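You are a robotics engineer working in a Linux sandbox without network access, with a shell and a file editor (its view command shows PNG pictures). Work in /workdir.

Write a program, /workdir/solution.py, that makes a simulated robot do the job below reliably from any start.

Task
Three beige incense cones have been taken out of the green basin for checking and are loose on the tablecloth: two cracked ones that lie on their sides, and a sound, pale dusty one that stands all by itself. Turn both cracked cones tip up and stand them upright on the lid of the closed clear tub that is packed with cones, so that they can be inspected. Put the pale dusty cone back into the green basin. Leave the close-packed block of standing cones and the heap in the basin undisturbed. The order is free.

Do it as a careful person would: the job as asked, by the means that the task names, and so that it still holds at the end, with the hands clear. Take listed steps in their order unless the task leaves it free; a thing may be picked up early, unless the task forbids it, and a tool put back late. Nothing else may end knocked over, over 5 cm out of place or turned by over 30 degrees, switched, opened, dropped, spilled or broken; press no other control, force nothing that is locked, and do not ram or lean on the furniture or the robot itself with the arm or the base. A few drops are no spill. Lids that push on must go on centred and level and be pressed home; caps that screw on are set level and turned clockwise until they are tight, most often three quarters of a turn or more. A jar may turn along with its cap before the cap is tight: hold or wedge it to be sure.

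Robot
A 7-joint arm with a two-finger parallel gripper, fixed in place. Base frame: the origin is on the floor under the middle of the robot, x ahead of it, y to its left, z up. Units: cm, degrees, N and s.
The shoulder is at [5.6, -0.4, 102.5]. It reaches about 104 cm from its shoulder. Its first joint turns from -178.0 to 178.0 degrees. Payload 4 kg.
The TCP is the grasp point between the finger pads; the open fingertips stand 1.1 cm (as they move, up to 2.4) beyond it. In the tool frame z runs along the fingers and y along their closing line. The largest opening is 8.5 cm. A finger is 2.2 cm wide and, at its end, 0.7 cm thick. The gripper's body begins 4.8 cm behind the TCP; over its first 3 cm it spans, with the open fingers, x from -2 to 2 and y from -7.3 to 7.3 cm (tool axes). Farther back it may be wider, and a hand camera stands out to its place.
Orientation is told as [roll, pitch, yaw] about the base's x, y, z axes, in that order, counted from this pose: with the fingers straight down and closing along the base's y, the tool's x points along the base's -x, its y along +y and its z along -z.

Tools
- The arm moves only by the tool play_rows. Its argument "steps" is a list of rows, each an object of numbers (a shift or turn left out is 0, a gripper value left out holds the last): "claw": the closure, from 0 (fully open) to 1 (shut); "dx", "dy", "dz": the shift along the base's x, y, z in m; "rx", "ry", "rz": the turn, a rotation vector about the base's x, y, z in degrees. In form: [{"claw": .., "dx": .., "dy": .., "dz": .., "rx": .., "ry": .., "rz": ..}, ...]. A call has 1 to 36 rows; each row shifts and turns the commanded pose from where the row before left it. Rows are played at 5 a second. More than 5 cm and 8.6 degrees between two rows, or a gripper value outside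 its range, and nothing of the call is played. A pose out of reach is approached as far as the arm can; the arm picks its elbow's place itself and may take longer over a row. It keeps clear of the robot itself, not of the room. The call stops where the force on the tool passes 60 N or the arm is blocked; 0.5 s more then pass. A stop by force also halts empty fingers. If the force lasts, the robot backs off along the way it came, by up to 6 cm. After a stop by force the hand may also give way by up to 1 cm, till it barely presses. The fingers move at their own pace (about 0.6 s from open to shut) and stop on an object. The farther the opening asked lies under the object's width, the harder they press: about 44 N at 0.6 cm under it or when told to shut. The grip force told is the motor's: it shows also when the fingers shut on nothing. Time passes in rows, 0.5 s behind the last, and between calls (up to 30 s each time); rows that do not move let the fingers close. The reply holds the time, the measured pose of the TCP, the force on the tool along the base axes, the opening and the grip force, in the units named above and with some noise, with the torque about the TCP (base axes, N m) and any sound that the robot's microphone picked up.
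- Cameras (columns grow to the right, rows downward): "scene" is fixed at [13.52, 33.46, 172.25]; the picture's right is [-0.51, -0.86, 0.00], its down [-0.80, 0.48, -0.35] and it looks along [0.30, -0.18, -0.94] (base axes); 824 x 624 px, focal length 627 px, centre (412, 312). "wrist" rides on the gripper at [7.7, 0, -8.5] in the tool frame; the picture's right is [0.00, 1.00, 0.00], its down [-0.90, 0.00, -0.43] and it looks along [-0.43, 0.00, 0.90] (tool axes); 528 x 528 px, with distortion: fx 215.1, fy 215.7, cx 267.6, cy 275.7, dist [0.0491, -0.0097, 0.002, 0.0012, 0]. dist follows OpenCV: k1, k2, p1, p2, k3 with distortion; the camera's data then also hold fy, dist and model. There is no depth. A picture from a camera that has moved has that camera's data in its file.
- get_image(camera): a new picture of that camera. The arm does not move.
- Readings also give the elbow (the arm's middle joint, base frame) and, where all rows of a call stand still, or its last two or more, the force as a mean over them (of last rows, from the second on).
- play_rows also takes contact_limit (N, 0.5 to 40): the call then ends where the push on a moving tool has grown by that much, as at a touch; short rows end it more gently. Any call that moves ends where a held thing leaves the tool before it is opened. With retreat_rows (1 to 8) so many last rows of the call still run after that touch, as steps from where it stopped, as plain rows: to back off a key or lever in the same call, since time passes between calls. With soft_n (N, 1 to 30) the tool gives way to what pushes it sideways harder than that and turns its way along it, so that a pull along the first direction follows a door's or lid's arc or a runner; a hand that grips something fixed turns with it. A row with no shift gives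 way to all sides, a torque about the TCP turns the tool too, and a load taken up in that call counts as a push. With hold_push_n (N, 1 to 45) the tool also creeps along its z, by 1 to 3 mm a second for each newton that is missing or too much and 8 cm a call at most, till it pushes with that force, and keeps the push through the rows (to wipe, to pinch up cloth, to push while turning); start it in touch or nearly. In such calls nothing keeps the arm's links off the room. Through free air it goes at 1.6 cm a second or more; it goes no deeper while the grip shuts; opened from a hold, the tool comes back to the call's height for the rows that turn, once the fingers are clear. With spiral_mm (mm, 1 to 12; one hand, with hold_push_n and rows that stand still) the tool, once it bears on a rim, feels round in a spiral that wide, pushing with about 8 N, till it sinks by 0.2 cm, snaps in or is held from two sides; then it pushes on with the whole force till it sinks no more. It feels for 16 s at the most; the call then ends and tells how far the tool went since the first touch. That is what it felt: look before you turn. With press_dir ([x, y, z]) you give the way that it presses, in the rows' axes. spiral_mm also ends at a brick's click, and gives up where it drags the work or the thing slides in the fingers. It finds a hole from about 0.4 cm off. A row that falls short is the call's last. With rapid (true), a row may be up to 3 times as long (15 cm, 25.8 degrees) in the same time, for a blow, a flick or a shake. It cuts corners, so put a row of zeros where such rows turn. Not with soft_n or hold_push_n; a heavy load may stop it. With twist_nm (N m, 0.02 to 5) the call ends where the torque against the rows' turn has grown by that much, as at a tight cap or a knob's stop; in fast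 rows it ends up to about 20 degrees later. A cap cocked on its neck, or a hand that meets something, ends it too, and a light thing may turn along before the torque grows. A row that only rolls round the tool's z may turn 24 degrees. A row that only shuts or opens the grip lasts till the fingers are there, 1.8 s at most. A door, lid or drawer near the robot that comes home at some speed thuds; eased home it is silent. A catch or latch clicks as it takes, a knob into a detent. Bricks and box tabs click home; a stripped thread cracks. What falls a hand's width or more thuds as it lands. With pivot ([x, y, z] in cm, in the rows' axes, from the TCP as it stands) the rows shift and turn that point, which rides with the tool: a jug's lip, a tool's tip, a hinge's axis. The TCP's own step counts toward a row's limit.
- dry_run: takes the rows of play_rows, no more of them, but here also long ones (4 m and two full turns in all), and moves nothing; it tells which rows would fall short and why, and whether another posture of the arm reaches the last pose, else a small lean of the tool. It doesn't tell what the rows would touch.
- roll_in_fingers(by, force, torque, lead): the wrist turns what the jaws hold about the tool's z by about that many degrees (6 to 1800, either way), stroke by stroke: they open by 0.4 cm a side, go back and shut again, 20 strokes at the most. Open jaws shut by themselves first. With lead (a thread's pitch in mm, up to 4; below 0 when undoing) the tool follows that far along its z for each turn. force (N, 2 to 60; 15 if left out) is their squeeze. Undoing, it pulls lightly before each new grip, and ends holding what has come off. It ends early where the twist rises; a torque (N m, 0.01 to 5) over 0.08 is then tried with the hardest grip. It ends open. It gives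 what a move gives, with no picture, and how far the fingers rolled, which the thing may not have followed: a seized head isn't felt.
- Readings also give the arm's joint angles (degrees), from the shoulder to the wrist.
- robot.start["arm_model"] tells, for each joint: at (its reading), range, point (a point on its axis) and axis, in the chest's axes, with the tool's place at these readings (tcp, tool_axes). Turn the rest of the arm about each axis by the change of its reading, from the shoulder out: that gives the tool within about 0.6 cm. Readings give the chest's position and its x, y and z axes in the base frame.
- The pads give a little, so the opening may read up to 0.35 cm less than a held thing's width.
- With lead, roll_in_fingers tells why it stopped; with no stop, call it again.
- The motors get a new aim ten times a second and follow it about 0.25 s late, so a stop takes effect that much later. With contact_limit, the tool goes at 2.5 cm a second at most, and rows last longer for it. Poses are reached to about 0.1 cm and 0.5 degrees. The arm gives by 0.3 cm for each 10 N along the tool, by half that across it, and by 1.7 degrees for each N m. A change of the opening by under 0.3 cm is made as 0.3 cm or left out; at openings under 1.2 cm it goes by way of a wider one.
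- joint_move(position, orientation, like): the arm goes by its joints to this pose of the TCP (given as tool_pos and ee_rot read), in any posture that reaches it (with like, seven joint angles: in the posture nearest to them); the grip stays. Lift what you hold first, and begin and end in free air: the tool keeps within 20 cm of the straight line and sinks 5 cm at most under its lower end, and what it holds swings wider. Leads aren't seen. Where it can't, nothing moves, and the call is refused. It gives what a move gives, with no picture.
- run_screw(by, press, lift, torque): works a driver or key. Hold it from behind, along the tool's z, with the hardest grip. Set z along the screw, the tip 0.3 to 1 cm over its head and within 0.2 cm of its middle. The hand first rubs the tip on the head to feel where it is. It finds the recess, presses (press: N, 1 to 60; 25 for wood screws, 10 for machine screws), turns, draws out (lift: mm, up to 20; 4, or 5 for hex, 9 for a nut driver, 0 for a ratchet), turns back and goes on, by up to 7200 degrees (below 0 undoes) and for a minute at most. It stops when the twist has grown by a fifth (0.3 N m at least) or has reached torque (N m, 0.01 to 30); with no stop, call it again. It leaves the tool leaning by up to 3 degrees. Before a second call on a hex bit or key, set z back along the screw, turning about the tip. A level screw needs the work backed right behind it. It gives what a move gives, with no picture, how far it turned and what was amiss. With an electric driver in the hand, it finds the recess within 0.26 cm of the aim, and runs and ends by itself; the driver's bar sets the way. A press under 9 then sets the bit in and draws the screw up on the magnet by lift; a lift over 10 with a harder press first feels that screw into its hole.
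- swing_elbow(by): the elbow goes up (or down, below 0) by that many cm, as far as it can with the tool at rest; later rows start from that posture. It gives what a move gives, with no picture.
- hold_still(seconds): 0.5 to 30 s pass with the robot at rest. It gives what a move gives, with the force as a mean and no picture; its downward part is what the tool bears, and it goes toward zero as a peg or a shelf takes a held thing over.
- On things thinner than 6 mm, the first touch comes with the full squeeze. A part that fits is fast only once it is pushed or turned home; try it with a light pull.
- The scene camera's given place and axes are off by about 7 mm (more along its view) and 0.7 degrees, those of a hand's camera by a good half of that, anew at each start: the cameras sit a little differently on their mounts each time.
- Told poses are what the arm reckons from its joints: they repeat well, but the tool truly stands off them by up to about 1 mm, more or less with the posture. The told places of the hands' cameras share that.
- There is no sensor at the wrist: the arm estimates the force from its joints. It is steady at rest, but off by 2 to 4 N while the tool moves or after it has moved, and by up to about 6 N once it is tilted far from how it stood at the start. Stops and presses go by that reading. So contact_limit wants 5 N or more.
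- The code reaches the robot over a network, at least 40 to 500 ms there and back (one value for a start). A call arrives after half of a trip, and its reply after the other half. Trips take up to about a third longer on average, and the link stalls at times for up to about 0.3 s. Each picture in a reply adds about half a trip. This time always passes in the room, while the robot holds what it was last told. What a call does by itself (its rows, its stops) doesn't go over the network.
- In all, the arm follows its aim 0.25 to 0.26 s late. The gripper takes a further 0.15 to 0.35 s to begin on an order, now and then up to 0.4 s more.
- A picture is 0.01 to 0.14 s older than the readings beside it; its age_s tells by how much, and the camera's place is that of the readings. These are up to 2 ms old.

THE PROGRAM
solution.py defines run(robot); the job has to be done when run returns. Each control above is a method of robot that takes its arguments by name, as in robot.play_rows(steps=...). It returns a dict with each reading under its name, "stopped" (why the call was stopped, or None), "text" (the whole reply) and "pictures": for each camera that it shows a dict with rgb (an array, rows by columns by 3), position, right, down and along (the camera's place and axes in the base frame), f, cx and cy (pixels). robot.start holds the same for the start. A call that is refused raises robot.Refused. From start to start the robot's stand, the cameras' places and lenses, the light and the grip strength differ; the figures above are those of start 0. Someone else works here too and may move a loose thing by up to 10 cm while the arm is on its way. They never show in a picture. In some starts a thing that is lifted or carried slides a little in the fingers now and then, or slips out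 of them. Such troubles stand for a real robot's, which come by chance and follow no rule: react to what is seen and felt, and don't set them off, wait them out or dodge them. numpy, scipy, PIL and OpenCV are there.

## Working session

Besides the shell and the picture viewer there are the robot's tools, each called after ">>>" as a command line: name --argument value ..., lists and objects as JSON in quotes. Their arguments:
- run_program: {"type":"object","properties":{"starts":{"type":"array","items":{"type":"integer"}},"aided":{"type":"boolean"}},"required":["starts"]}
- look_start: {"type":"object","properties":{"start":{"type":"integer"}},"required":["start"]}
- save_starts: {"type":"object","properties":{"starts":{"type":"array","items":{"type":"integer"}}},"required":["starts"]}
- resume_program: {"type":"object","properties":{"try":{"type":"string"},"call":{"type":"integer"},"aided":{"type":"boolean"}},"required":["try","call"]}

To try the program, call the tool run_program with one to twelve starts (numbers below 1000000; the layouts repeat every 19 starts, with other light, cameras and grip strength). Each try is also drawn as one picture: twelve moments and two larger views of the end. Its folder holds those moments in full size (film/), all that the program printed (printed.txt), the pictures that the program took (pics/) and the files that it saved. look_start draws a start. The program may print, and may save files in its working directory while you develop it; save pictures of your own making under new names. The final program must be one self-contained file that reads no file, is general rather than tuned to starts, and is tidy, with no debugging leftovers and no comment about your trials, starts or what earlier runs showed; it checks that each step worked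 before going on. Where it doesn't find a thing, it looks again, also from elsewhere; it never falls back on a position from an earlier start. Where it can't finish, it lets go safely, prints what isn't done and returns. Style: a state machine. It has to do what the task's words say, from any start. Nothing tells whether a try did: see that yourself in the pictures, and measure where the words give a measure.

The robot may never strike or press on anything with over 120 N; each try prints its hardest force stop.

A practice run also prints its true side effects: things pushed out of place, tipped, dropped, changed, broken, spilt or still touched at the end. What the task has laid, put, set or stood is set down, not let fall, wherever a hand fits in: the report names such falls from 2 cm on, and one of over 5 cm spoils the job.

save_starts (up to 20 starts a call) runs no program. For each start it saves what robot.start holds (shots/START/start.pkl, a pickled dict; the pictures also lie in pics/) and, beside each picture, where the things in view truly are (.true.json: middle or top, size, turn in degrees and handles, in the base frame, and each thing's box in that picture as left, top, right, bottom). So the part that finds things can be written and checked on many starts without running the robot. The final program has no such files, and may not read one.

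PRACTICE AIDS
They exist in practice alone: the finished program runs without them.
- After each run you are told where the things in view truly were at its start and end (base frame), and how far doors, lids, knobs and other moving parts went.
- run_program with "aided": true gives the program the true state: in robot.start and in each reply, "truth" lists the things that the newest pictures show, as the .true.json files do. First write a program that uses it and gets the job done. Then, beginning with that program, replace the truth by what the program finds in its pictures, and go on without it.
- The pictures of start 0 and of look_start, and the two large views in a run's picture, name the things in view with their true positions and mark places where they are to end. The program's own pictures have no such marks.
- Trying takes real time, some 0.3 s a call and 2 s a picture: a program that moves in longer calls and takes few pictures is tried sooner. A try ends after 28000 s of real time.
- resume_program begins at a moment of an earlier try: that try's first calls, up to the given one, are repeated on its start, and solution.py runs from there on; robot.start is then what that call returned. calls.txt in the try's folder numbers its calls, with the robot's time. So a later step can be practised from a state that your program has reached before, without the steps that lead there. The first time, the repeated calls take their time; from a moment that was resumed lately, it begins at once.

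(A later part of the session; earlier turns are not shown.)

>>> run_program --starts '[6,7,9,10,11,12,13,14]'

```text
start 6: the program ran to its end; ended at 155 s after 107 calls; force stops 0; side effects: none; picture: runs/009_start6/film.png
truly, at the start (base frame, cm): cracked cone middle [59.4, 16.8, 76.6], turned -44.0 degrees; tub lid middle [67.2, 6.4, 81.7], turned -45.0 degrees; cracked cone middle [59.6, 23.9, 76.6], turned -71.0 degrees; dusty cone middle [48.8, 20.5, 78.1], turned -45.0 degrees; basin middle [37.4, 38.9, 80.6], turned -45.0 degrees; incense cone middle [31.6, 36.8, 79.0], turned -152.0 degrees; incense cone middle [28.8, 42.3, 79.3], turned 100.0 degrees; incense cone middle [29.6, 39.9, 78.6], turned 93.0 degrees; incense cone middle [32.3, 42.6, 79.4], turned -43.0 degrees; incense cone middle [29.7, 32.1, 78.4], turned -165.0 degrees; incense cone middle [27.3, 43.8, 78.6], turned -86.0 degrees; incense cone middle [32.3, 33.2, 78.6], turned 149.0 degrees; incense cone middle [27.7, 36.9, 78.5], turned -104.0 degrees; incense cone middle [30.9, 37.2, 78.0], turned 116.0 degrees; incense cone middle [33.1, 32.7, 79.2], turned -112.0 degrees; incense cone middle [28.0, 41.3, 78.8], turned 16.0 degrees
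truly, at the end (base frame, cm): cracked cone middle [68.0, 3.7, 83.9], turned -31.0 degrees; tub lid middle [67.2, 6.4, 81.7], turned -45.0 degrees; cracked cone middle [63.9, 6.4, 83.9], turned -140.0 degrees; dusty cone middle [42.2, 33.0, 79.9], turned -7.0 degrees; basin middle [37.4, 38.9, 80.6], turned -45.0 degrees; incense cone middle [40.7, 29.4, 79.0], turned -105.0 degrees; incense cone middle [43.6, 31.0, 77.7], turned 141.0 degrees; incense cone middle [42.3, 30.7, 77.8], turned -174.0 degrees; incense cone middle [44.9, 32.8, 78.8], turned -106.0 degrees; incense cone middle [46.0, 34.6, 78.6], turned 59.0 degrees; incense cone middle [45.3, 31.9, 77.4], turned -22.0 degrees; broken cone middle [37.9, 27.7, 78.3], turned 89.0 degrees; incense cone middle [40.8, 30.0, 77.3], turned 144.0 degrees; incense cone middle [40.2, 32.5, 78.5], turned -154.0 degrees; incense cone middle [43.1, 32.4, 77.5], turned 18.0 degrees; incense cone middle [47.2, 34.8, 77.4], turned -7.0 degrees
Done: both cracked cones stand on the lid, and the dusty one is in the basin.

start 7: the program ran to its end; ended at 170 s after 107 calls; force stops 0; side effects: none; picture: runs/009_start7/film.png
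truly, at the start (base frame, cm): cracked cone middle [52.4, 16.8, 76.6], turned -44.0 degrees; tub lid middle [60.1, 6.4, 81.7], turned -45.0 degrees; cracked cone middle [52.5, 23.9, 76.6], turned -71.0 degrees; dusty cone middle [41.7, 20.5, 78.1], turned -45.0 degrees; basin middle [30.3, 38.9, 80.6], turned -45.0 degrees; incense cone middle [33.6, 29.4, 79.0], turned -105.0 degrees; broken cone middle [30.8, 27.7, 78.3], turned 89.0 degrees; broken cone middle [30.0, 29.1, 78.5], turned 35.0 degrees; incense cone middle [56.0, 6.4, 78.3], turned -40.0 degrees; incense cone middle [31.2, 29.1, 78.2], turned -149.0 degrees; incense cone middle [29.1, 28.2, 77.9], turned 59.0 degrees; incense cone middle [28.7, 29.5, 78.8], turned 109.0 degrees; incense cone middle [35.3, 30.7, 77.8], turned -174.0 degrees; incense cone middle [57.4, 7.8, 78.3], turned 120.0 degrees; incense cone middle [36.5, 31.0, 77.7], turned 141.0 degrees; incense cone middle [33.7, 30.0, 77.3], turned 144.0 degrees
truly, at the end (base frame, cm): cracked cone middle [60.9, 3.7, 83.9], turned -31.0 degrees; tub lid middle [60.1, 6.4, 81.7], turned -45.0 degrees; cracked cone middle [56.9, 6.3, 83.9], turned -139.0 degrees; dusty cone middle [33.0, 32.9, 79.8], turned -41.0 degrees; basin middle [30.3, 38.9, 80.6], turned -45.0 degrees; incense cone middle [33.6, 29.4, 79.0], turned -105.0 degrees; incense cone middle [36.5, 31.0, 77.7], turned 141.0 degrees; incense cone middle [35.3, 30.7, 77.8], turned -174.0 degrees; incense cone middle [37.8, 32.8, 78.8], turned -106.0 degrees; incense cone middle [38.9, 34.7, 78.6], turned 59.0 degrees; incense cone middle [38.2, 31.9, 77.4], turned -22.0 degrees; broken cone middle [30.8, 27.7, 78.3], turned 89.0 degrees; incense cone middle [33.7,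 30.0, 77.3], turned 144.0 degrees; incense cone middle [33.1, 32.5, 78.5], turned -154.0 degrees; incense cone middle [36.0, 32.4, 77.5], turned 17.0 degrees; incense cone middle [40.1, 34.8, 77.4], turned -7.0 degrees
Done: both cracked cones stand on the lid, and the dusty one is in the basin.

start 9: the program ran to its end; ended at 179 s after 108 calls; force stops 0; side effects: none; picture: runs/009_start9/film.png
truly, at the start (base frame, cm): cracked cone middle [55.9, 20.3, 76.6], turned -44.0 degrees; tub lid middle [63.6, 9.9, 81.7], turned -45.0 degrees; cracked cone middle [56.0, 27.5, 76.6], turned -71.0 degrees; dusty cone middle [45.3, 24.0, 78.1], turned -45.0 degrees; basin middle [33.9, 42.5, 80.6], turned -45.0 degrees; incense cone middle [59.5, 9.9, 78.3], turned -40.0 degrees; incense cone middle [60.9, 8.5, 78.3], turned 0.0 degrees; incense cone middle [60.9, 11.3, 78.3], turned 120.0 degrees; incense cone middle [62.3, 7.2, 78.3], turned 40.0 degrees; packed tub middle [63.6, 9.9, 78.9], turned -45.0 degrees; incense cone middle [62.3, 9.9, 78.3], turned 160.0 degrees; incense cone middle [62.3, 12.6, 78.3], turned -80.0 degrees; incense cone middle [63.6, 5.8, 78.3], turned 80.0 degrees; incense cone middle [63.6, 8.5, 78.3], turned -160.0 degrees; incense cone middle [63.6, 11.3, 78.3], turned -40.0 degrees; incense cone middle [63.6, 14.0, 78.3], turned 80.0 degrees
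truly, at the end (base frame, cm): cracked cone middle [64.7, 7.4, 83.9], turned -25.0 degrees; tub lid middle [63.6, 10.0, 81.7], turned -45.0 degrees; cracked cone middle [60.5, 10.0, 83.9], turned -137.0 degrees; dusty cone middle [39.2, 38.0, 80.8], turned -41.0 degrees; basin middle [33.9, 42.5, 80.6], turned -45.0 degrees; incense cone middle [37.1, 32.9, 79.0], turned -105.0 degrees; incense cone middle [40.1, 34.6, 77.7], turned 140.0 degrees; incense cone middle [38.8, 34.2, 77.8], turned -175.0 degrees; incense cone middle [41.3, 36.3, 78.8], turned -106.0 degrees; incense cone middle [42.5, 38.2, 78.6], turned 59.0 degrees; incense cone middle [41.8, 35.4, 77.4], turned -22.0 degrees; broken cone middle [34.4, 31.3, 78.3], turned 89.0 degrees; incense cone middle [37.3, 33.5, 77.3], turned 144.0 degrees; incense cone middle [36.6, 36.0, 78.5], turned -154.0 degrees; incense cone middle [39.6, 35.9, 77.5], turned 18.0 degrees; incense cone middle [43.7, 38.4, 77.4], turned -7.0 degrees
Done: both cracked cones stand on the lid, and the dusty one is in the basin.

start 10: the program ran to its end; ended at 163 s after 109 calls; force stops 0; side effects: none; picture: runs/009_start10/film.png
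truly, at the start (base frame, cm): cracked cone middle [59.4, 16.8, 76.6], turned -44.0 degrees; tub lid middle [67.2, 6.4, 81.7], turned -45.0 degrees; cracked cone middle [59.5, 23.9, 76.6], turned -71.0 degrees; dusty cone middle [48.8, 20.5, 78.1], turned -45.0 degrees; basin middle [37.4, 38.9, 80.6], turned -45.0 degrees; incense cone middle [28.7, 42.4, 79.3], turned 100.0 degrees; incense cone middle [27.3, 43.8, 78.6], turned -86.0 degrees; incense cone middle [29.5, 39.9, 78.6], turned 93.0 degrees; incense cone middle [28.0, 41.3, 78.8], turned 16.0 degrees; incense cone middle [27.2, 42.6, 78.7], turned -40.0 degrees; incense cone middle [28.9, 44.4, 78.9], turned 53.0 degrees; incense cone middle [27.6, 36.9, 78.5], turned -104.0 degrees; incense cone middle [32.3, 42.6, 79.4], turned -43.0 degrees; incense cone middle [31.6, 36.8, 79.0], turned -152.0 degrees; incense cone middle [28.0, 38.1, 78.6], turned 106.0 degrees; incense cone middle [26.7, 40.7, 77.7], turned -4.0 degrees
truly, at the end (base frame, cm): cracked cone middle [68.1, 4.0, 83.9], turned -33.0 degrees; tub lid middle [67.2, 6.5, 81.7], turned -45.0 degrees; cracked cone middle [64.0, 6.7, 83.9], turned -142.0 degrees; dusty cone middle [42.9, 34.6, 80.8], turned -51.0 degrees; basin middle [37.4, 38.9, 80.6], turned -45.0 degrees; incense cone middle [40.6, 29.4, 79.0], turned -105.0 degrees; incense cone middle [42.3, 30.7, 77.8], turned -174.0 degrees; incense cone middle [44.9, 32.8, 78.8], turned -106.0 degrees; incense cone middle [46.0, 34.7, 78.6], turned 59.0 degrees; broken cone middle [37.9, 27.7, 78.3], turned 89.0 degrees; incense cone middle [40.8, 30.0, 77.3], turned 144.0 degrees; incense cone middle [40.2, 32.5, 78.5], turned -154.0 degrees; incense cone middle [43.1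, 32.4, 77.5], turned 18.0 degrees; incense cone middle [38.3, 29.1, 78.2], turned -149.0 degrees; broken cone middle [37.0, 29.1, 78.5], turned 35.0 degrees; incense cone middle [47.2, 35.6, 78.2], turned 96.0 degrees
Done: both cracked cones stand on the lid, and the dusty one is in the basin.

start 11: the program ran to its end; ended at 167 s after 107 calls; force stops 0; side effects: none; picture: runs/009_start11/film.png
truly, at the start (base frame, cm): cracked cone middle [52.4, 16.8, 76.6], turned -44.0 degrees; tub lid middle [60.1, 6.4, 81.7], turned -45.0 degrees; cracked cone middle [52.5, 23.9, 76.6], turned -71.0 degrees; dusty cone middle [41.7, 20.5, 78.1], turned -45.0 degrees; basin middle [30.3, 38.9, 80.6], turned -45.0 degrees; incense cone middle [58.7, 3.6, 78.3], turned 40.0 degrees; incense cone middle [57.4, 5.0, 78.3], turned 0.0 degrees; incense cone middle [60.1, 2.3, 78.3], turned 80.0 degrees; incense cone middle [56.0, 6.4, 78.3], turned -40.0 degrees; packed tub middle [60.1, 6.4, 78.9], turned -45.0 degrees; incense cone middle [60.1, 5.0, 78.3], turned -160.0 degrees; incense cone middle [58.7, 6.4, 78.3], turned 160.0 degrees; incense cone middle [61.5, 3.6, 78.3], turned -120.0 degrees; incense cone middle [57.4, 7.8, 78.3], turned 120.0 degrees; incense cone middle [61.5, 6.4, 78.3], turned 0.0 degrees; incense cone middle [60.1, 7.8, 78.3], turned -40.0 degrees
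truly, at the end (base frame, cm): cracked cone middle [60.8, 3.8, 83.9], turned -31.0 degrees; tub lid middle [60.1, 6.4, 81.7], turned -45.0 degrees; cracked cone middle [57.0, 6.5, 83.9], turned -139.0 degrees; dusty cone middle [35.2, 33.3, 80.0], turned -68.0 degrees; basin middle [30.3, 38.9, 80.6], turned -45.0 degrees; incense cone middle [33.6, 29.4, 79.0], turned -105.0 degrees; incense cone middle [36.5, 31.0, 77.7], turned 141.0 degrees; incense cone middle [35.3, 30.7, 77.8], turned -174.0 degrees; incense cone middle [37.8, 32.8, 78.8], turned -106.0 degrees; incense cone middle [38.9, 34.7, 78.6], turned 59.0 degrees; incense cone middle [38.2, 31.9, 77.4], turned -22.0 degrees; broken cone middle [30.8, 27.7, 78.3], turned 89.0 degrees; incense cone middle [33.7, 30.0, 77.3], turned 144.0 degrees; incense cone middle [33.1, 32.5, 78.5], turned -154.0 degrees; incense cone middle [36.0, 32.4, 77.5], turned 18.0 degrees; incense cone middle [31.2, 29.1, 78.2], turned -149.0 degrees
Done: both cracked cones stand on the lid, and the dusty one is in the basin.

start 12: the program ran to its end; ended at 164 s after 108 calls; force stops 0; side effects: none; picture: runs/009_start12/film.png
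truly, at the start (base frame, cm): cracked cone middle [55.9, 13.3, 76.6], turned -44.0 degrees; tub lid middle [63.6, 2.9, 81.7], turned -45.0 degrees; cracked cone middle [56.0, 20.4, 76.6], turned -71.0 degrees; dusty cone middle [45.2, 17.0, 78.1], turned -45.0 degrees; basin middle [33.8, 35.4, 80.6], turned -45.0 degrees; incense cone middle [37.1, 25.9, 79.0], turned -105.0 degrees; broken cone middle [34.4, 24.2, 78.3], turned 89.0 degrees; broken cone middle [33.5, 25.6, 78.5], turned 35.0 degrees; incense cone middle [40.1, 27.5, 77.7], turned 141.0 degrees; incense cone middle [38.8, 27.2, 77.8], turned -174.0 degrees; incense cone middle [34.7, 25.5, 78.2], turned -149.0 degrees; incense cone middle [36.6, 29.0, 78.5], turned -154.0 degrees; incense cone middle [41.3, 29.3, 78.8], turned -106.0 degrees; incense cone middle [37.3, 26.4, 77.3], turned 144.0 degrees; incense cone middle [32.2, 26.0, 78.8], turned 109.0 degrees; incense cone middle [32.7, 24.7, 77.9], turned 59.0 degrees
truly, at the end (base frame, cm): cracked cone middle [64.3, 0.1, 83.9], turned -35.0 degrees; tub lid middle [63.6, 2.9, 81.7], turned -45.0 degrees; cracked cone middle [60.5, 3.1, 83.9], turned -143.0 degrees; dusty cone middle [39.6, 29.4, 79.3], turned -143.0 degrees; basin middle [33.8, 35.4, 80.6], turned -45.0 degrees; incense cone middle [37.1, 25.9, 79.0], turned -105.0 degrees; incense cone middle [40.1, 27.5, 77.7], turned 141.0 degrees; incense cone middle [38.8, 27.2, 77.8], turned -174.0 degrees; incense cone middle [41.3, 29.3, 78.8], turned -106.0 degrees; incense cone middle [42.5, 31.1, 78.6], turned 59.0 degrees; incense cone middle [41.7, 28.4, 77.4], turned -22.0 degrees; broken cone middle [34.4, 24.2, 78.3], turned 89.0 degrees; incense cone middle [36.6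, 29.0, 78.5], turned -154.0 degrees; incense cone middle [37.3, 26.4, 77.3], turned 144.0 degrees; incense cone middle [39.6, 28.9, 77.5], turned 18.0 degrees; incense cone middle [43.7, 31.3, 77.4], turned -7.0 degrees
Done: both cracked cones stand on the lid, and the dusty one is in the basin.

start 13: the program ran to its end; ended at 162 s after 107 calls; force stops 0; side effects: none; picture: runs/009_start13/film.png
truly, at the start (base frame, cm): cracked cone middle [55.9, 20.3, 76.6], turned -44.0 degrees; tub lid middle [63.6, 9.9, 81.7], turned -45.0 degrees; cracked cone middle [56.0, 27.5, 76.6], turned -71.0 degrees; dusty cone middle [45.2, 24.1, 78.1], turned -45.0 degrees; basin middle [33.8, 42.5, 80.6], turned -45.0 degrees; incense cone middle [59.5, 9.9, 78.3], turned -40.0 degrees; incense cone middle [60.9, 11.3, 78.3], turned 120.0 degrees; incense cone middle [60.9, 8.6, 78.3], turned 0.0 degrees; packed tub middle [63.6, 9.9, 78.9], turned -45.0 degrees; incense cone middle [62.3, 9.9, 78.3], turned 160.0 degrees; incense cone middle [62.3, 12.7, 78.3], turned -80.0 degrees; incense cone middle [62.3, 7.2, 78.3], turned 40.0 degrees; incense cone middle [63.6, 11.3, 78.3], turned -40.0 degrees; incense cone middle [63.6, 8.6, 78.3], turned -160.0 degrees; incense cone middle [63.6, 14.0, 78.3], turned 80.0 degrees; incense cone middle [63.6, 5.8, 78.3], turned 80.0 degrees
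truly, at the end (base frame, cm): cracked cone middle [64.8, 7.4, 83.9], turned -29.0 degrees; tub lid middle [63.6, 10.0, 81.7], turned -45.0 degrees; cracked cone middle [60.5, 9.8, 83.9], turned -136.0 degrees; dusty cone middle [39.0, 36.9, 79.9], turned -71.0 degrees; basin middle [33.8, 42.5, 80.6], turned -45.0 degrees; incense cone middle [37.1, 33.0, 79.0], turned -105.0 degrees; incense cone middle [40.1, 34.6, 77.7], turned 141.0 degrees; incense cone middle [38.8, 34.2, 77.8], turned -174.0 degrees; incense cone middle [41.3, 36.3, 78.8], turned -106.0 degrees; incense cone middle [42.5, 38.2, 78.6], turned 59.0 degrees; incense cone middle [41.7, 35.4, 77.4], turned -22.0 degrees; broken cone middle [34.4, 31.3, 78.3], turned 89.0 degrees; incense cone middle [37.3, 33.5, 77.3], turned 144.0 degrees; incense cone middle [36.6, 36.0, 78.5], turned -154.0 degrees; incense cone middle [39.6, 35.9, 77.5], turned 18.0 degrees; incense cone middle [43.7, 38.4, 77.4], turned -7.0 degrees
Done: both cracked cones stand on the lid, and the dusty one is in the basin.

start 14: the program ran to its end; ended at 185 s after 106 calls; force stops 0; side effects: none; picture: runs/009_start14/film.png
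truly, at the start (base frame, cm): cracked cone middle [59.4, 16.8, 76.6], turned -44.0 degrees; tub lid middle [67.2, 6.4, 81.7], turned -45.0 degrees; cracked cone middle [59.5, 23.9, 76.6], turned -71.0 degrees; dusty cone middle [48.8, 20.5, 78.1], turned -45.0 degrees; basin middle [37.4, 38.9, 80.6], turned -45.0 degrees; incense cone middle [40.6, 29.4, 79.0], turned -105.0 degrees; broken cone middle [37.9, 27.7, 78.3], turned 89.0 degrees; broken cone middle [37.0, 29.1, 78.5], turned 35.0 degrees; incense cone middle [38.3, 29.1, 78.2], turned -149.0 degrees; incense cone middle [35.7, 29.5, 78.8], turned 109.0 degrees; incense cone middle [42.3, 30.7, 77.8], turned -174.0 degrees; incense cone middle [36.2, 28.2, 77.9], turned 59.0 degrees; incense cone middle [43.6, 31.0, 77.7], turned 141.0 degrees; incense cone middle [40.2, 32.5, 78.5], turned -154.0 degrees; incense cone middle [40.8, 30.0, 77.3], turned 144.0 degrees; broken cone middle [36.6, 30.7, 78.5], turned -149.0 degrees
truly, at the end (base frame, cm): cracked cone middle [67.9, 3.8, 83.9], turned -37.0 degrees; tub lid middle [67.2, 6.4, 81.7], turned -45.0 degrees; cracked cone middle [64.1, 6.4, 83.9], turned -139.0 degrees; dusty cone middle [42.0, 35.5, 80.0], turned -24.0 degrees; basin middle [37.4, 38.9, 80.6], turned -45.0 degrees; incense cone middle [40.6, 29.4, 79.0], turned -105.0 degrees; incense cone middle [42.3, 30.7, 77.8], turned -176.0 degrees; incense cone middle [44.9, 32.8, 78.8], turned -106.0 degrees; incense cone middle [46.0, 34.7, 78.6], turned 59.0 degrees; broken cone middle [37.9, 27.7, 78.3], turned 89.0 degrees; incense cone middle [40.8, 30.0, 77.3], turned 144.0 degrees; incense cone middle [40.2, 32.5, 78.5], turned -154.0 degrees; incense cone middle [43.1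, 32.4, 77.5], turned 19.0 degrees; incense cone middle [38.3, 29.1, 78.2], turned -149.0 degrees; incense cone middle [47.2, 35.6, 78.2], turned 95.0 degrees; broken cone middle [37.0, 29.1, 78.5], turned 35.0 degrees
Done: both cracked cones stand on the lid, and the dusty one is in the basin.
```

```bash
cd /workdir && python3 summ.py 009 2>&1 | cut -c1-260 | head -120
```

```text
009_start10 nominal
    table 75.99 gaps g1.36 g1.68 g1.44 t1.32 | held [('0.04', '1.7'), ('0.04', '1.1')] | max mis 0.06
009_start11 nominal
    table 75.99 gaps g1.36 g1.68 g1.48 | held [('0.07', '6.6'), ('0.04', '5.9')] | max mis 0.07
009_start12 nominal
    table 75.95 gaps g1.33 g1.67 g1.48 | held [('0.08', '1.4'), ('0.10', '6.2')] | max mis 0.07
009_start13 nominal
    table 75.99 gaps g1.36 g1.67 g1.52 | held [('0.05', '4.1'), ('0.04', '5.1')] | max mis 0.06
009_start14 nominal
    table 76.04 gaps g1.32 g1.68 g1.47 | held [('0.04', '2.4'), ('0.04', '4.2')] | max mis 0.06
009_start6 nominal
    table 76.01 gaps g1.32 g1.64 g1.44 | held [('0.04', '6.7'), ('0.08', '1.8')] | max mis 0.08
009_start7 nominal
    table 76.01 gaps g1.37 g1.71 g1.48 t1.41 | held [('0.05', '0.1'), ('0.07', '3.5')] | max mis 0.08
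009_start9 nominal
    table 76.02 gaps g1.36 g1.68 g1.44 t1.36 | held [('0.03', '1.4'), ('0.02', '1.7')] | max mis 0.08
```

```bash
cd /workdir && cat src/p0_head.py src/p1_view.py src/p2_things.py
```

```text
"""Stand two cracked incense cones on the lid of the packed tub, and put the dusty one into the basin.

The program is a state machine (class Job). Units are cm, degrees and N, in the robot's base frame.
A lying cone is pinched on its flanks from above, with the hand camera on the side of its tip. The
hand then swings nearly level, which turns the cone tip up, and lowers it until it meets the lid.
"""
from dataclasses import dataclass, replace
from enum import Enum, auto
from functools import cached_property
from itertools import product

import cv2
import numpy as np
from scipy.optimize import least_squares
from scipy.spatial.transform import Rotation

# Sizes of the things.
BASIN_RADIUS, BASIN_FOOT_RADIUS, BASIN_HEIGHT = 14.95, 11.5, 9.2
BASIN_PROFILE = ((1.3, 11.55), (3.0, 12.1), (8.7, BASIN_RADIUS))      # heights and radii of its outline
LID_HALF, LID_CORNER, LID_HEIGHT = 5.75, 2.3, 6.1
CONE_RADIUS, CONE_LENGTH, CONE_TIP_RADIUS = 0.95, 3.8, 0.33
BLOCK_HEIGHT, HEAP_HEIGHT = 4.4, 4.0
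CLOTH_BORDER = 12.0                 # from the red field of the cloth to the table's edge

# Sizes of the hand, in the tool frame.
PAD_END, PAD_HALF_WIDTH, FULL_GAP = 2.37, 1.1, 8.5
HAND_CAMERA = np.array([7.7, 0.0, -8.5])
FINGER_ROW = 285                    # below this row of its picture the hand camera sees the hand

HOVER = 4.5                         # the hand checks its aim from this far back
MAX_LEAN = 22.0                     # a cone that is let go leaning less than this rights itself
MAX_ROUNDS = 16                     # of looking and acting

UP = np.array([0.0, 0.0, 1.0])
TOOL_AT_ZERO = np.diag([-1.0, 1.0, -1.0])


# ---------------------------------------------------------------- geometry

def heading(azimuth):
    return np.array([np.cos(np.radians(azimuth)), np.sin(np.radians(azimuth)), 0.0])


def azimuth_of(vector):
    return float(np.degrees(np.arctan2(vector[1], vector[0])))


def wrap(angle):
    return (angle + 180.0) % 360.0 - 180.0


def unit(vector):
    return vector / np.linalg.norm(vector)


def apart(a, b):
    """Distance in plan between points."""
    return np.linalg.norm(np.asarray(a)[..., :2] - np.asarray(b)[..., :2], axis=-1)


def at_height(point, z):
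    return np.array([point[0], point[1], z], float)


def angle_between(a, b):
    return float(np.degrees(np.arccos(np.clip(unit(a) @ unit(b), -1.0, 1.0))))


def turned(vector):
    """Rotation matrix of a rotation vector in degrees."""
    return cv2.Rodrigues(np.radians(np.asarray(vector, float)))[0]


def tool_axes(azimuth, tilt):
    """Tool axes with the camera's side toward azimuth and the hand's body leaning that way by tilt."""
    side, lean = heading(azimuth), np.radians(tilt)
    x = side * np.cos(lean) - UP * np.sin(lean)
    z = -side * np.sin(lean) - UP * np.cos(lean)
    return np.column_stack([x, np.cross(z, x), z])


def ramp(value, low, high):
    return np.clip((value - low) / (high - low), 0.0, 1.0)


def disc(radius):
    size = 2 * int(round(radius)) + 1
    return cv2.getStructuringElement(cv2.MORPH_ELLIPSE, (size, size))


def opened(mask, radius):
    return cv2.morphologyEx(mask.astype(np.uint8), cv2.MORPH_OPEN, disc(radius))


def grown(mask, radius):
    return cv2.dilate(mask.astype(np.uint8), disc(radius))


def closed(mask, radius):
    return cv2.morphologyEx(mask.astype(np.uint8), cv2.MORPH_CLOSE, disc(radius))


def circle(centre, radius, count=32):
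    turn = np.linspace(0.0, 2 * np.pi, count, endpoint=False)
    return centre + radius * np.column_stack([np.cos(turn), np.sin(turn), 0 * turn])


class Grid:
    """A square, level raster; columns run along x and rows along y."""

    def __init__(self, centre, half, step):
        self.step, self.size = step, 2 * int(half / step) + 1
        self.origin = np.asarray(centre[:2], float) - step * (self.size // 2)

    def place(self, cells, z):
        plan = self.origin + self.step * np.asarray(cells, float)
        return np.concatenate([plan, np.full(plan.shape[:-1] + (1,), z)], axis=-1)

    def points(self, z):
        return self.place(np.dstack(np.meshgrid(np.arange(self.size), np.arange(self.size))), z)

    def read(self, image, points):
        cells = np.clip(np.rint((points[..., :2] - self.origin) / self.step).astype(int), 0, self.size - 1)
        return image[cells[..., 1], cells[..., 0]]

    def outside(self, mask):
        """Distance of each cell from the mask, negative within it."""
        outer, inner = (cv2.distanceTransform(part.astype(np.uint8), cv2.DIST_L2, 5) for part in (mask == 0, mask))
        return self.step * (np.minimum(outer, self.size) - np.minimum(inner, self.size))


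@dataclass
class Pose:
    place: np.ndarray               # of the TCP
    azimuth: float                  # of the camera's side; not wrapped, so that it tells the way to turn
    tilt: float

    @property
    def axes(self):
        return tool_axes(self.azimuth, self.tilt)

    def raised(self, by):
        return replace(self, place=self.place + UP * by)

    def backed(self, by):
        return replace(self, place=self.place - self.axes[:, 2] * by)

    def way_to(self, goal, step, turn):
        """Poses from here to the goal, both included, no more than a step and a turn apart."""
        swing = np.array([goal.azimuth - self.azimuth, goal.tilt - self.tilt])
        count = int(np.ceil(max(np.linalg.norm(goal.place - self.place) / step, np.linalg.norm(swing) / turn, 1)))
        return [Pose(self.place + share * (goal.place - self.place), *([self.azimuth, self.tilt] + share * swing))
                for share in np.linspace(0.0, 1.0, count + 1)]

    def carry(self, balls):
        """Balls of the tool frame in the base frame."""
        return np.column_stack([self.place + balls[:, :3] @ self.axes.T, balls[:, 3]])


# ---------------------------------------------------------------- pictures

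class View:
    """One picture with its camera. mount is that camera's correction: a shift and a turn in its own axes."""

    def __init__(self, picture, mount, on_hand):
        self.rgb = np.asarray(picture["rgb"])
        self.mount, self.on_hand = mount, on_hand
        self.told_position = np.array(picture["position"], float)
        told = np.column_stack([picture["right"], picture["down"], picture["along"]])
        self.told_axes = Rotation.from_matrix(told).as_matrix()
        self.focal = np.array([picture["f"], picture.get("fy", picture["f"])], float)
        self.centre = np.array([picture["cx"], picture["cy"]], float) - 0.5
        self.dist = np.array(picture.get("dist", np.zeros(5)), float)
        self.shape = self.rgb.shape[:2]
        self.fingers = np.zeros(self.shape, bool)       # the pixels that the hand itself hides

    def frame(self, mount=None):
        mount = self.mount if mount is None else mount
        return self.told_position + self.told_axes @ mount[:3], self.told_axes @ turned(mount[3:])

    def project(self, points):
        position, axes = self.frame()
        local = (points - position) @ axes
        depth = np.maximum(local[..., 2], 0.1)
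        x, y = local[..., 0] / depth, local[..., 1] / depth
        k1, k2, p1, p2, k3 = self.dist
        r2 = np.minimum(x * x + y * y, 4.0)
        radial = 1 + r2 * (k1 + r2 * (k2 + r2 * k3))
        bent = np.stack([x * radial + 2 * p1 * x * y + p2 * (r2 + 2 * x * x),
                         y * radial + 2 * p2 * x * y + p1 * (r2 + 2 * y * y)], axis=-1)
        return np.clip(bent * self.focal + self.centre, -2e3, 3e3)

    def sight_lines(self, pixels):
        """Directions of pixels in the camera's own axes."""
        plain = ((np.asarray(pixels, float) - self.centre) / self.focal).reshape(-1, 1, 2)
        straight = cv2.undistortPoints(plain, np.eye(3), self.dist).reshape(-1, 2)
        return np.column_stack([straight, np.ones(len(straight))])

    def meet(self, lines, z, mount=None):
        """Where sight lines meet the level z."""
        position, axes = self.frame(mount)
        rays = lines @ axes.T
        return position + rays * ((z - position[2]) / np.minimum(rays[:, 2], -1e-3))[:, None]

    def on_level(self, pixels, z):
        return self.meet(self.sight_lines(pixels), z)

    def scale_at(self, point):
        """Pixels per cm at a point."""
        position, axes = self.frame()
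        return self.focal[0] / max((point - position) @ axes[:, 2], 1.0)

    def shows(self, pixels, margin=2):
        bottom = FINGER_ROW if self.on_hand else self.shape[0]
        return np.all((pixels >= margin) & (pixels < np.array([self.shape[1], bottom]) - margin), axis=-1)

    def sample(self, image, points):
        """The image's values at a raster of points, and which of them are in view."""
        pixels = self.project(points).astype(np.float32)
        return cv2.remap(image, pixels, None, cv2.INTER_LINEAR), self.shows(pixels)

    def covered_by(self, points):
        """Mask of the pixels that the hull of the points covers."""
        mask = np.zeros(self.shape, np.uint8)
        position, axes = self.frame()
        points = points[(points - position) @ axes[:, 2] > 1.0]
        if len(points) > 2:
            cv2.fillConvexPoly(mask, cv2.convexHull(np.rint(self.project(points)).astype(np.int32)), 1)
        return mask > 0

    @cached_property
    def colours(self):
        """Red, green and blue, with the colour cast of the white and grey things taken out."""
        smooth = cv2.GaussianBlur(self.rgb.astype(np.float32), (0, 0), 0.6)
        low, high = smooth.min(axis=2), smooth.max(axis=2)
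        grey = smooth[(low > 100) & (high < 245) & (low > 0.86 * high)]
        if len(grey) > 150:
            gain = np.median(grey.mean(axis=1, keepdims=True) / grey, axis=0)
            unclipped = 1.0 - ramp(low, 225.0, 250.0)[..., None]
            smooth = smooth * (1.0 + (gain - 1.0) * unclipped)
        return cv2.split(smooth.astype(np.float32))

    @cached_property
    def yellowness(self):
        red, green, blue = self.colours
        return (green - blue) / (red + green + blue + 120.0)

    @cached_property
    def beige(self):
        red, green, _ = self.colours
        return ramp(self.yellowness, 0.010, 0.028) * ramp(red - green, -4.0, 3.0) * ramp(red, 55.0, 85.0)

    @cached_property
    def lightness(self):
        return np.minimum.reduce(self.colours)

    @cached_property
    def green(self):
        red, green, blue = self.colours
        return (green > 1.2 * red) & (green > 1.7 * blue) & (green > 60)

    @cached_property
    def red(self):
        red, green, blue = self.colours
        return (red > 1.5 * green) & (red > 1.2 * blue) & (red > 95) & (blue > 0.95 * green)


def match_cloth(views, grid, z, reach):
    """Spots of the cloth's pattern that two views share, as (view, other view, sight lines in each)."""
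    points, half, reach = grid.points(z), 14, int(reach / grid.step)
    plans, usable = [], []
    for view in views:
        plan, seen = view.sample(view.colours[1], points)
        raised = view.green | (opened(view.beige > 0.5, 1) > 0)
        clutter = view.sample(raised.astype(np.uint8), points)[0] | opened(plan > 120, 0.8 / grid.step) | ~seen
        plans.append(cv2.GaussianBlur(plan, (0, 0), 1.0))
        usable.append(1 - grown(np.pad(clutter[1:-1, 1:-1], 1, constant_values=1), half))
    matches = []
    for i, first in enumerate(view for view in views if view.on_hand):
        corners = cv2.goodFeaturesToTrack(plans[i], 70, 0.05, 10, mask=usable[i], blockSize=9)
        corners = np.zeros((0, 2), int) if corners is None else corners.reshape(-1, 2).astype(int)
        for j in range(i + 1, len(views)):
            padded, pairs = np.pad(plans[j], reach), []
            for x, y in corners:
                patch = plans[i][y - half:y + half + 1, x - half:x + half + 1]
                if not usable[j][y, x] or patch.std() < 15:
                    continue
                window = padded[y - half:y + half + 2 * reach + 1, x - half:x + half + 2 * reach + 1]
                score = cv2.matchTemplate(window, patch, cv2.TM_CCOEFF_NORMED)
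                _, best, _, (u, v) = cv2.minMaxLoc(score)
                if best > 0.85 and 0 < u < 2 * reach and 0 < v < 2 * reach:
                    fine = [summit(score[v, u - 1:u + 2]), summit(score[v - 1:v + 2, u])]
                    pairs.append([[x, y], np.array([x + u, y + v]) - reach + fine])
            if len(pairs) > 3:
                places = grid.place(np.array(pairs), z)
                matches.append((i, j, first.sight_lines(first.project(places[:, 0])),
                                views[j].sight_lines(views[j].project(places[:, 1]))))
    return matches


def summit(three):
    """Offset of the top of the parabola through three values."""
    return 0.5 * (three[0] - three[2]) / min(three[0] - 2 * three[1] + three[2], -1e-9)


def calibrate(hand_views, scene_views, centre, table):
    """Correct both cameras' mounts so that all views agree on the cloth. Gives its height, or None."""
    views, grid = hand_views + scene_views, Grid(centre, 24.0, 0.1)
    spread = np.concatenate([[0.4] * 6, [0.8] * 6, [3.0], ([0.05] * 3 + [0.08] * 3) * len(hand_views)])
    state = np.zeros(len(spread))

    def mismatch(state, matches):
        values = state * spread
        mounts = list(values[:6] + values[13:].reshape(-1, 6)) + [values[6:12]] * len(scene_views)
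        z = table + values[12]
        return np.vstack([views[i].meet(a, z, mounts[i]) - views[j].meet(b, z, mounts[j])
                          for i, j, a, b in matches])[:, :2]

    def residuals(state, matches, tolerance):
        error = mismatch(state, matches) / tolerance
        size = np.sum(error ** 2, axis=1, keepdims=True) + 1e-9
        return np.concatenate([(error * np.sqrt(np.log1p(size) / size)).ravel(), state])

    for reach, tolerance in ((2.8, 0.3), (0.8, 0.1), (0.4, 0.05)):
        matches = match_cloth(views, grid, table + state[12] * spread[12], reach)
        if len(matches) < 3:
            return None
        state = least_squares(residuals, state, args=(matches, tolerance), max_nfev=25).x
        hand_views[0].mount[:], scene_views[0].mount[:] = (state * spread)[:12].reshape(2, 6)
    agreeing = np.sum(np.linalg.norm(mismatch(state, matches), axis=1) < 0.08)
    return table + state[12] * spread[12] if agreeing > 50 else None


# ---------------------------------------------------------------- basin and tub

def green_outline(view):
    """Sight lines along the outside of the basin, as far as the view shows it."""
    count, labels, stats, _ = cv2.connectedComponentsWithStats(opened(view.green, 2))
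    areas = stats[1:, cv2.CC_STAT_AREA]
    if count < 2 or areas.max() < 1500:
        return None
    green = np.isin(labels, 1 + np.flatnonzero(areas > 0.2 * areas.max())).astype(np.uint8)
    edge = np.vstack(cv2.findContours(green, cv2.RETR_EXTERNAL, cv2.CHAIN_APPROX_NONE)[0])
    hull, edge = cv2.convexHull(edge), edge.reshape(-1, 2)[::3].astype(float)
    outer = np.array([cv2.pointPolygonTest(hull, tuple(pixel), True) < 1.5 for pixel in edge])
    edge = edge[outer & view.shows(edge, 4)]
    return view.sight_lines(edge) if len(edge) > 40 else None


def fit_basin(views, guess, free_height=False):
    """The middle of the basin's foot that explains its outline in the views, or None."""
    outlines = [(view, lines) for view in views if (lines := green_outline(view)) is not None]

    def residuals(shift):
        foot = guess + shift * [1.0, 1.0, free_height]
        errors = [np.min([apart(view.meet(lines, foot[2] + height), foot) - radius
                          for height, radius in BASIN_PROFILE], axis=0) for view, lines in outlines]
        return np.concatenate(errors + [0.02 * shift])

    if not outlines:
        return None
    fit = least_squares(residuals, np.zeros(3), loss="soft_l1", f_scale=0.5)
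    fit = least_squares(residuals, fit.x, loss="cauchy", f_scale=0.2)
    return guess + fit.x if np.mean(np.abs(fit.fun) < 0.4) > 0.6 else None


def find_basin(scene_view):
    """The middle of the basin's foot; its size in the picture tells the table's height. None where it isn't seen."""
    lines = green_outline(scene_view)
    if lines is None:
        return None
    camera = scene_view.frame()[0]
    rim = scene_view.meet(lines, camera[2] - 50.0)
    x, y, rest = np.linalg.lstsq(np.column_stack([2 * rim[:, :2], np.ones(len(rim))]),
                                 np.sum(rim[:, :2] ** 2, axis=1), rcond=None)[0]
    middle = camera + (np.array([x, y, rim[0, 2]]) - camera) * BASIN_RADIUS / np.sqrt(rest + x * x + y * y)
    return fit_basin([scene_view], middle - UP * BASIN_PROFILE[-1][0], free_height=True)


def basin_body(basin):
    return np.vstack([circle(basin + UP * height, radius) for height, radius in BASIN_PROFILE]
                     + [circle(basin + UP * BASIN_HEIGHT, BASIN_RADIUS)])


@dataclass
class Lid:
    middle: np.ndarray              # of its top face
    yaw: float
    score: float = 0.0              # how much of its outline was seen, from 0 to 1

    def outside(self, points):
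        """Distance in plan of points from the lid's outline, negative on the lid."""
        local = np.abs((points - self.middle) @ turned([0, 0, self.yaw]))[..., :2] - (LID_HALF - LID_CORNER)
        return np.linalg.norm(np.maximum(local, 0), axis=-1) + np.minimum(local.max(axis=-1), 0) - LID_CORNER

    def outline(self, margin=0.0):
        arcs = circle(np.zeros(3), 1.0, 24) @ turned([0, 0, 7.5])
        corners = np.sign(np.round(arcs, 6)) * (LID_HALF - LID_CORNER) + arcs * (LID_CORNER + margin)
        return self.middle + corners @ turned([0, 0, self.yaw]).T

    def tub_body(self, margin=0.0):
        return np.vstack([self.outline(margin), self.outline(margin - 0.8) - UP * LID_HEIGHT])


def lid_candidates(views, grid, z, yaws, count=1):
    """The places at the level z where the views best show a light, rounded square of the lid's size."""
    points, slopes = grid.points(z), np.zeros((2, grid.size, grid.size), np.float32)
    for view in views:
        plan, seen = view.sample(view.lightness, points)
        plan = np.log(np.maximum(plan, 45.0))
        plan = cv2.morphologyEx(plan, cv2.MORPH_OPEN, disc(0.5 / grid.step))
        plan = cv2.GaussianBlur(plan, (0, 0), 1.0)
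        slopes += np.array(np.gradient(plan)) * (1 - grown(~seen, 0.5 / grid.step + 2)) / len(views)
    stencil = Grid((0.0, 0.0), 1.42 * LID_HALF, grid.step).points(0.0)
    scores = []
    for yaw in yaws:
        outside = Lid(np.zeros(3), yaw).outside(stencil)
        band = np.exp(-0.5 * (outside / max(0.2, grid.step)) ** 2)
        kernels = -np.array(np.gradient(outside / grid.step)) * band * grid.step / (7.3 * LID_HALF)
        scores.append(sum(cv2.filter2D(slope, -1, kernel) for slope, kernel in zip(slopes, kernels)))
    scores, found = np.array(scores), []
    for _ in range(count):
        turn, row, column = np.unravel_index(np.argmax(scores), scores.shape)
        found.append(Lid(points[row, column], float(yaws[turn]), float(scores[turn, row, column])))
        scores[:, apart(points, points[row, column]) < 7.0] = -1.0
    return found


def packedness(view, lid):
    """How plainly a lattice of warm dots, the packed cones, shows through a light lid."""
    square = Grid((0.0, 0.0), 3.6, 0.15).points(0.0) @ turned([0, 0, lid.yaw]).T
    light, seen = view.sample(view.lightness, lid.middle + 1.25 * square)
    if not seen.all() or np.percentile(light, 15) < max(95.0, 0.7 * np.median(light)):
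        return 0.0
    warmth = view.sample(view.colours[0] - view.colours[2], lid.middle + square - UP * 4.0)[0]
    warmth = np.clip(warmth - np.median(warmth), -8.0, 8.0)
    spectrum = np.abs(np.fft.fft2(warmth - warmth.mean(), (147, 147))) / warmth.size
    return float(np.sqrt(spectrum[0, 10:14].max() * spectrum[10:14, 0].max()))


def find_packed_tub(scene_view, near, half, z):
    """The lid of the tub that is packed with cones, or None."""
    candidates = lid_candidates([scene_view], Grid(near, half, 0.3), z, np.arange(0.0, 90.0, 6.0), 6)
    merits = [packedness(scene_view, lid) if lid.score > 0.4 else 0.0 for lid in candidates]
    return candidates[int(np.argmax(merits))] if max(merits) > 0.8 else None


def refine_lid(views, lid, z, reach=2.5):
    return lid_candidates(views, Grid(lid.middle, 1.42 * LID_HALF + reach, 0.125), z,
                          lid.yaw + np.arange(-9.0, 9.1, 3.0))[0]
```

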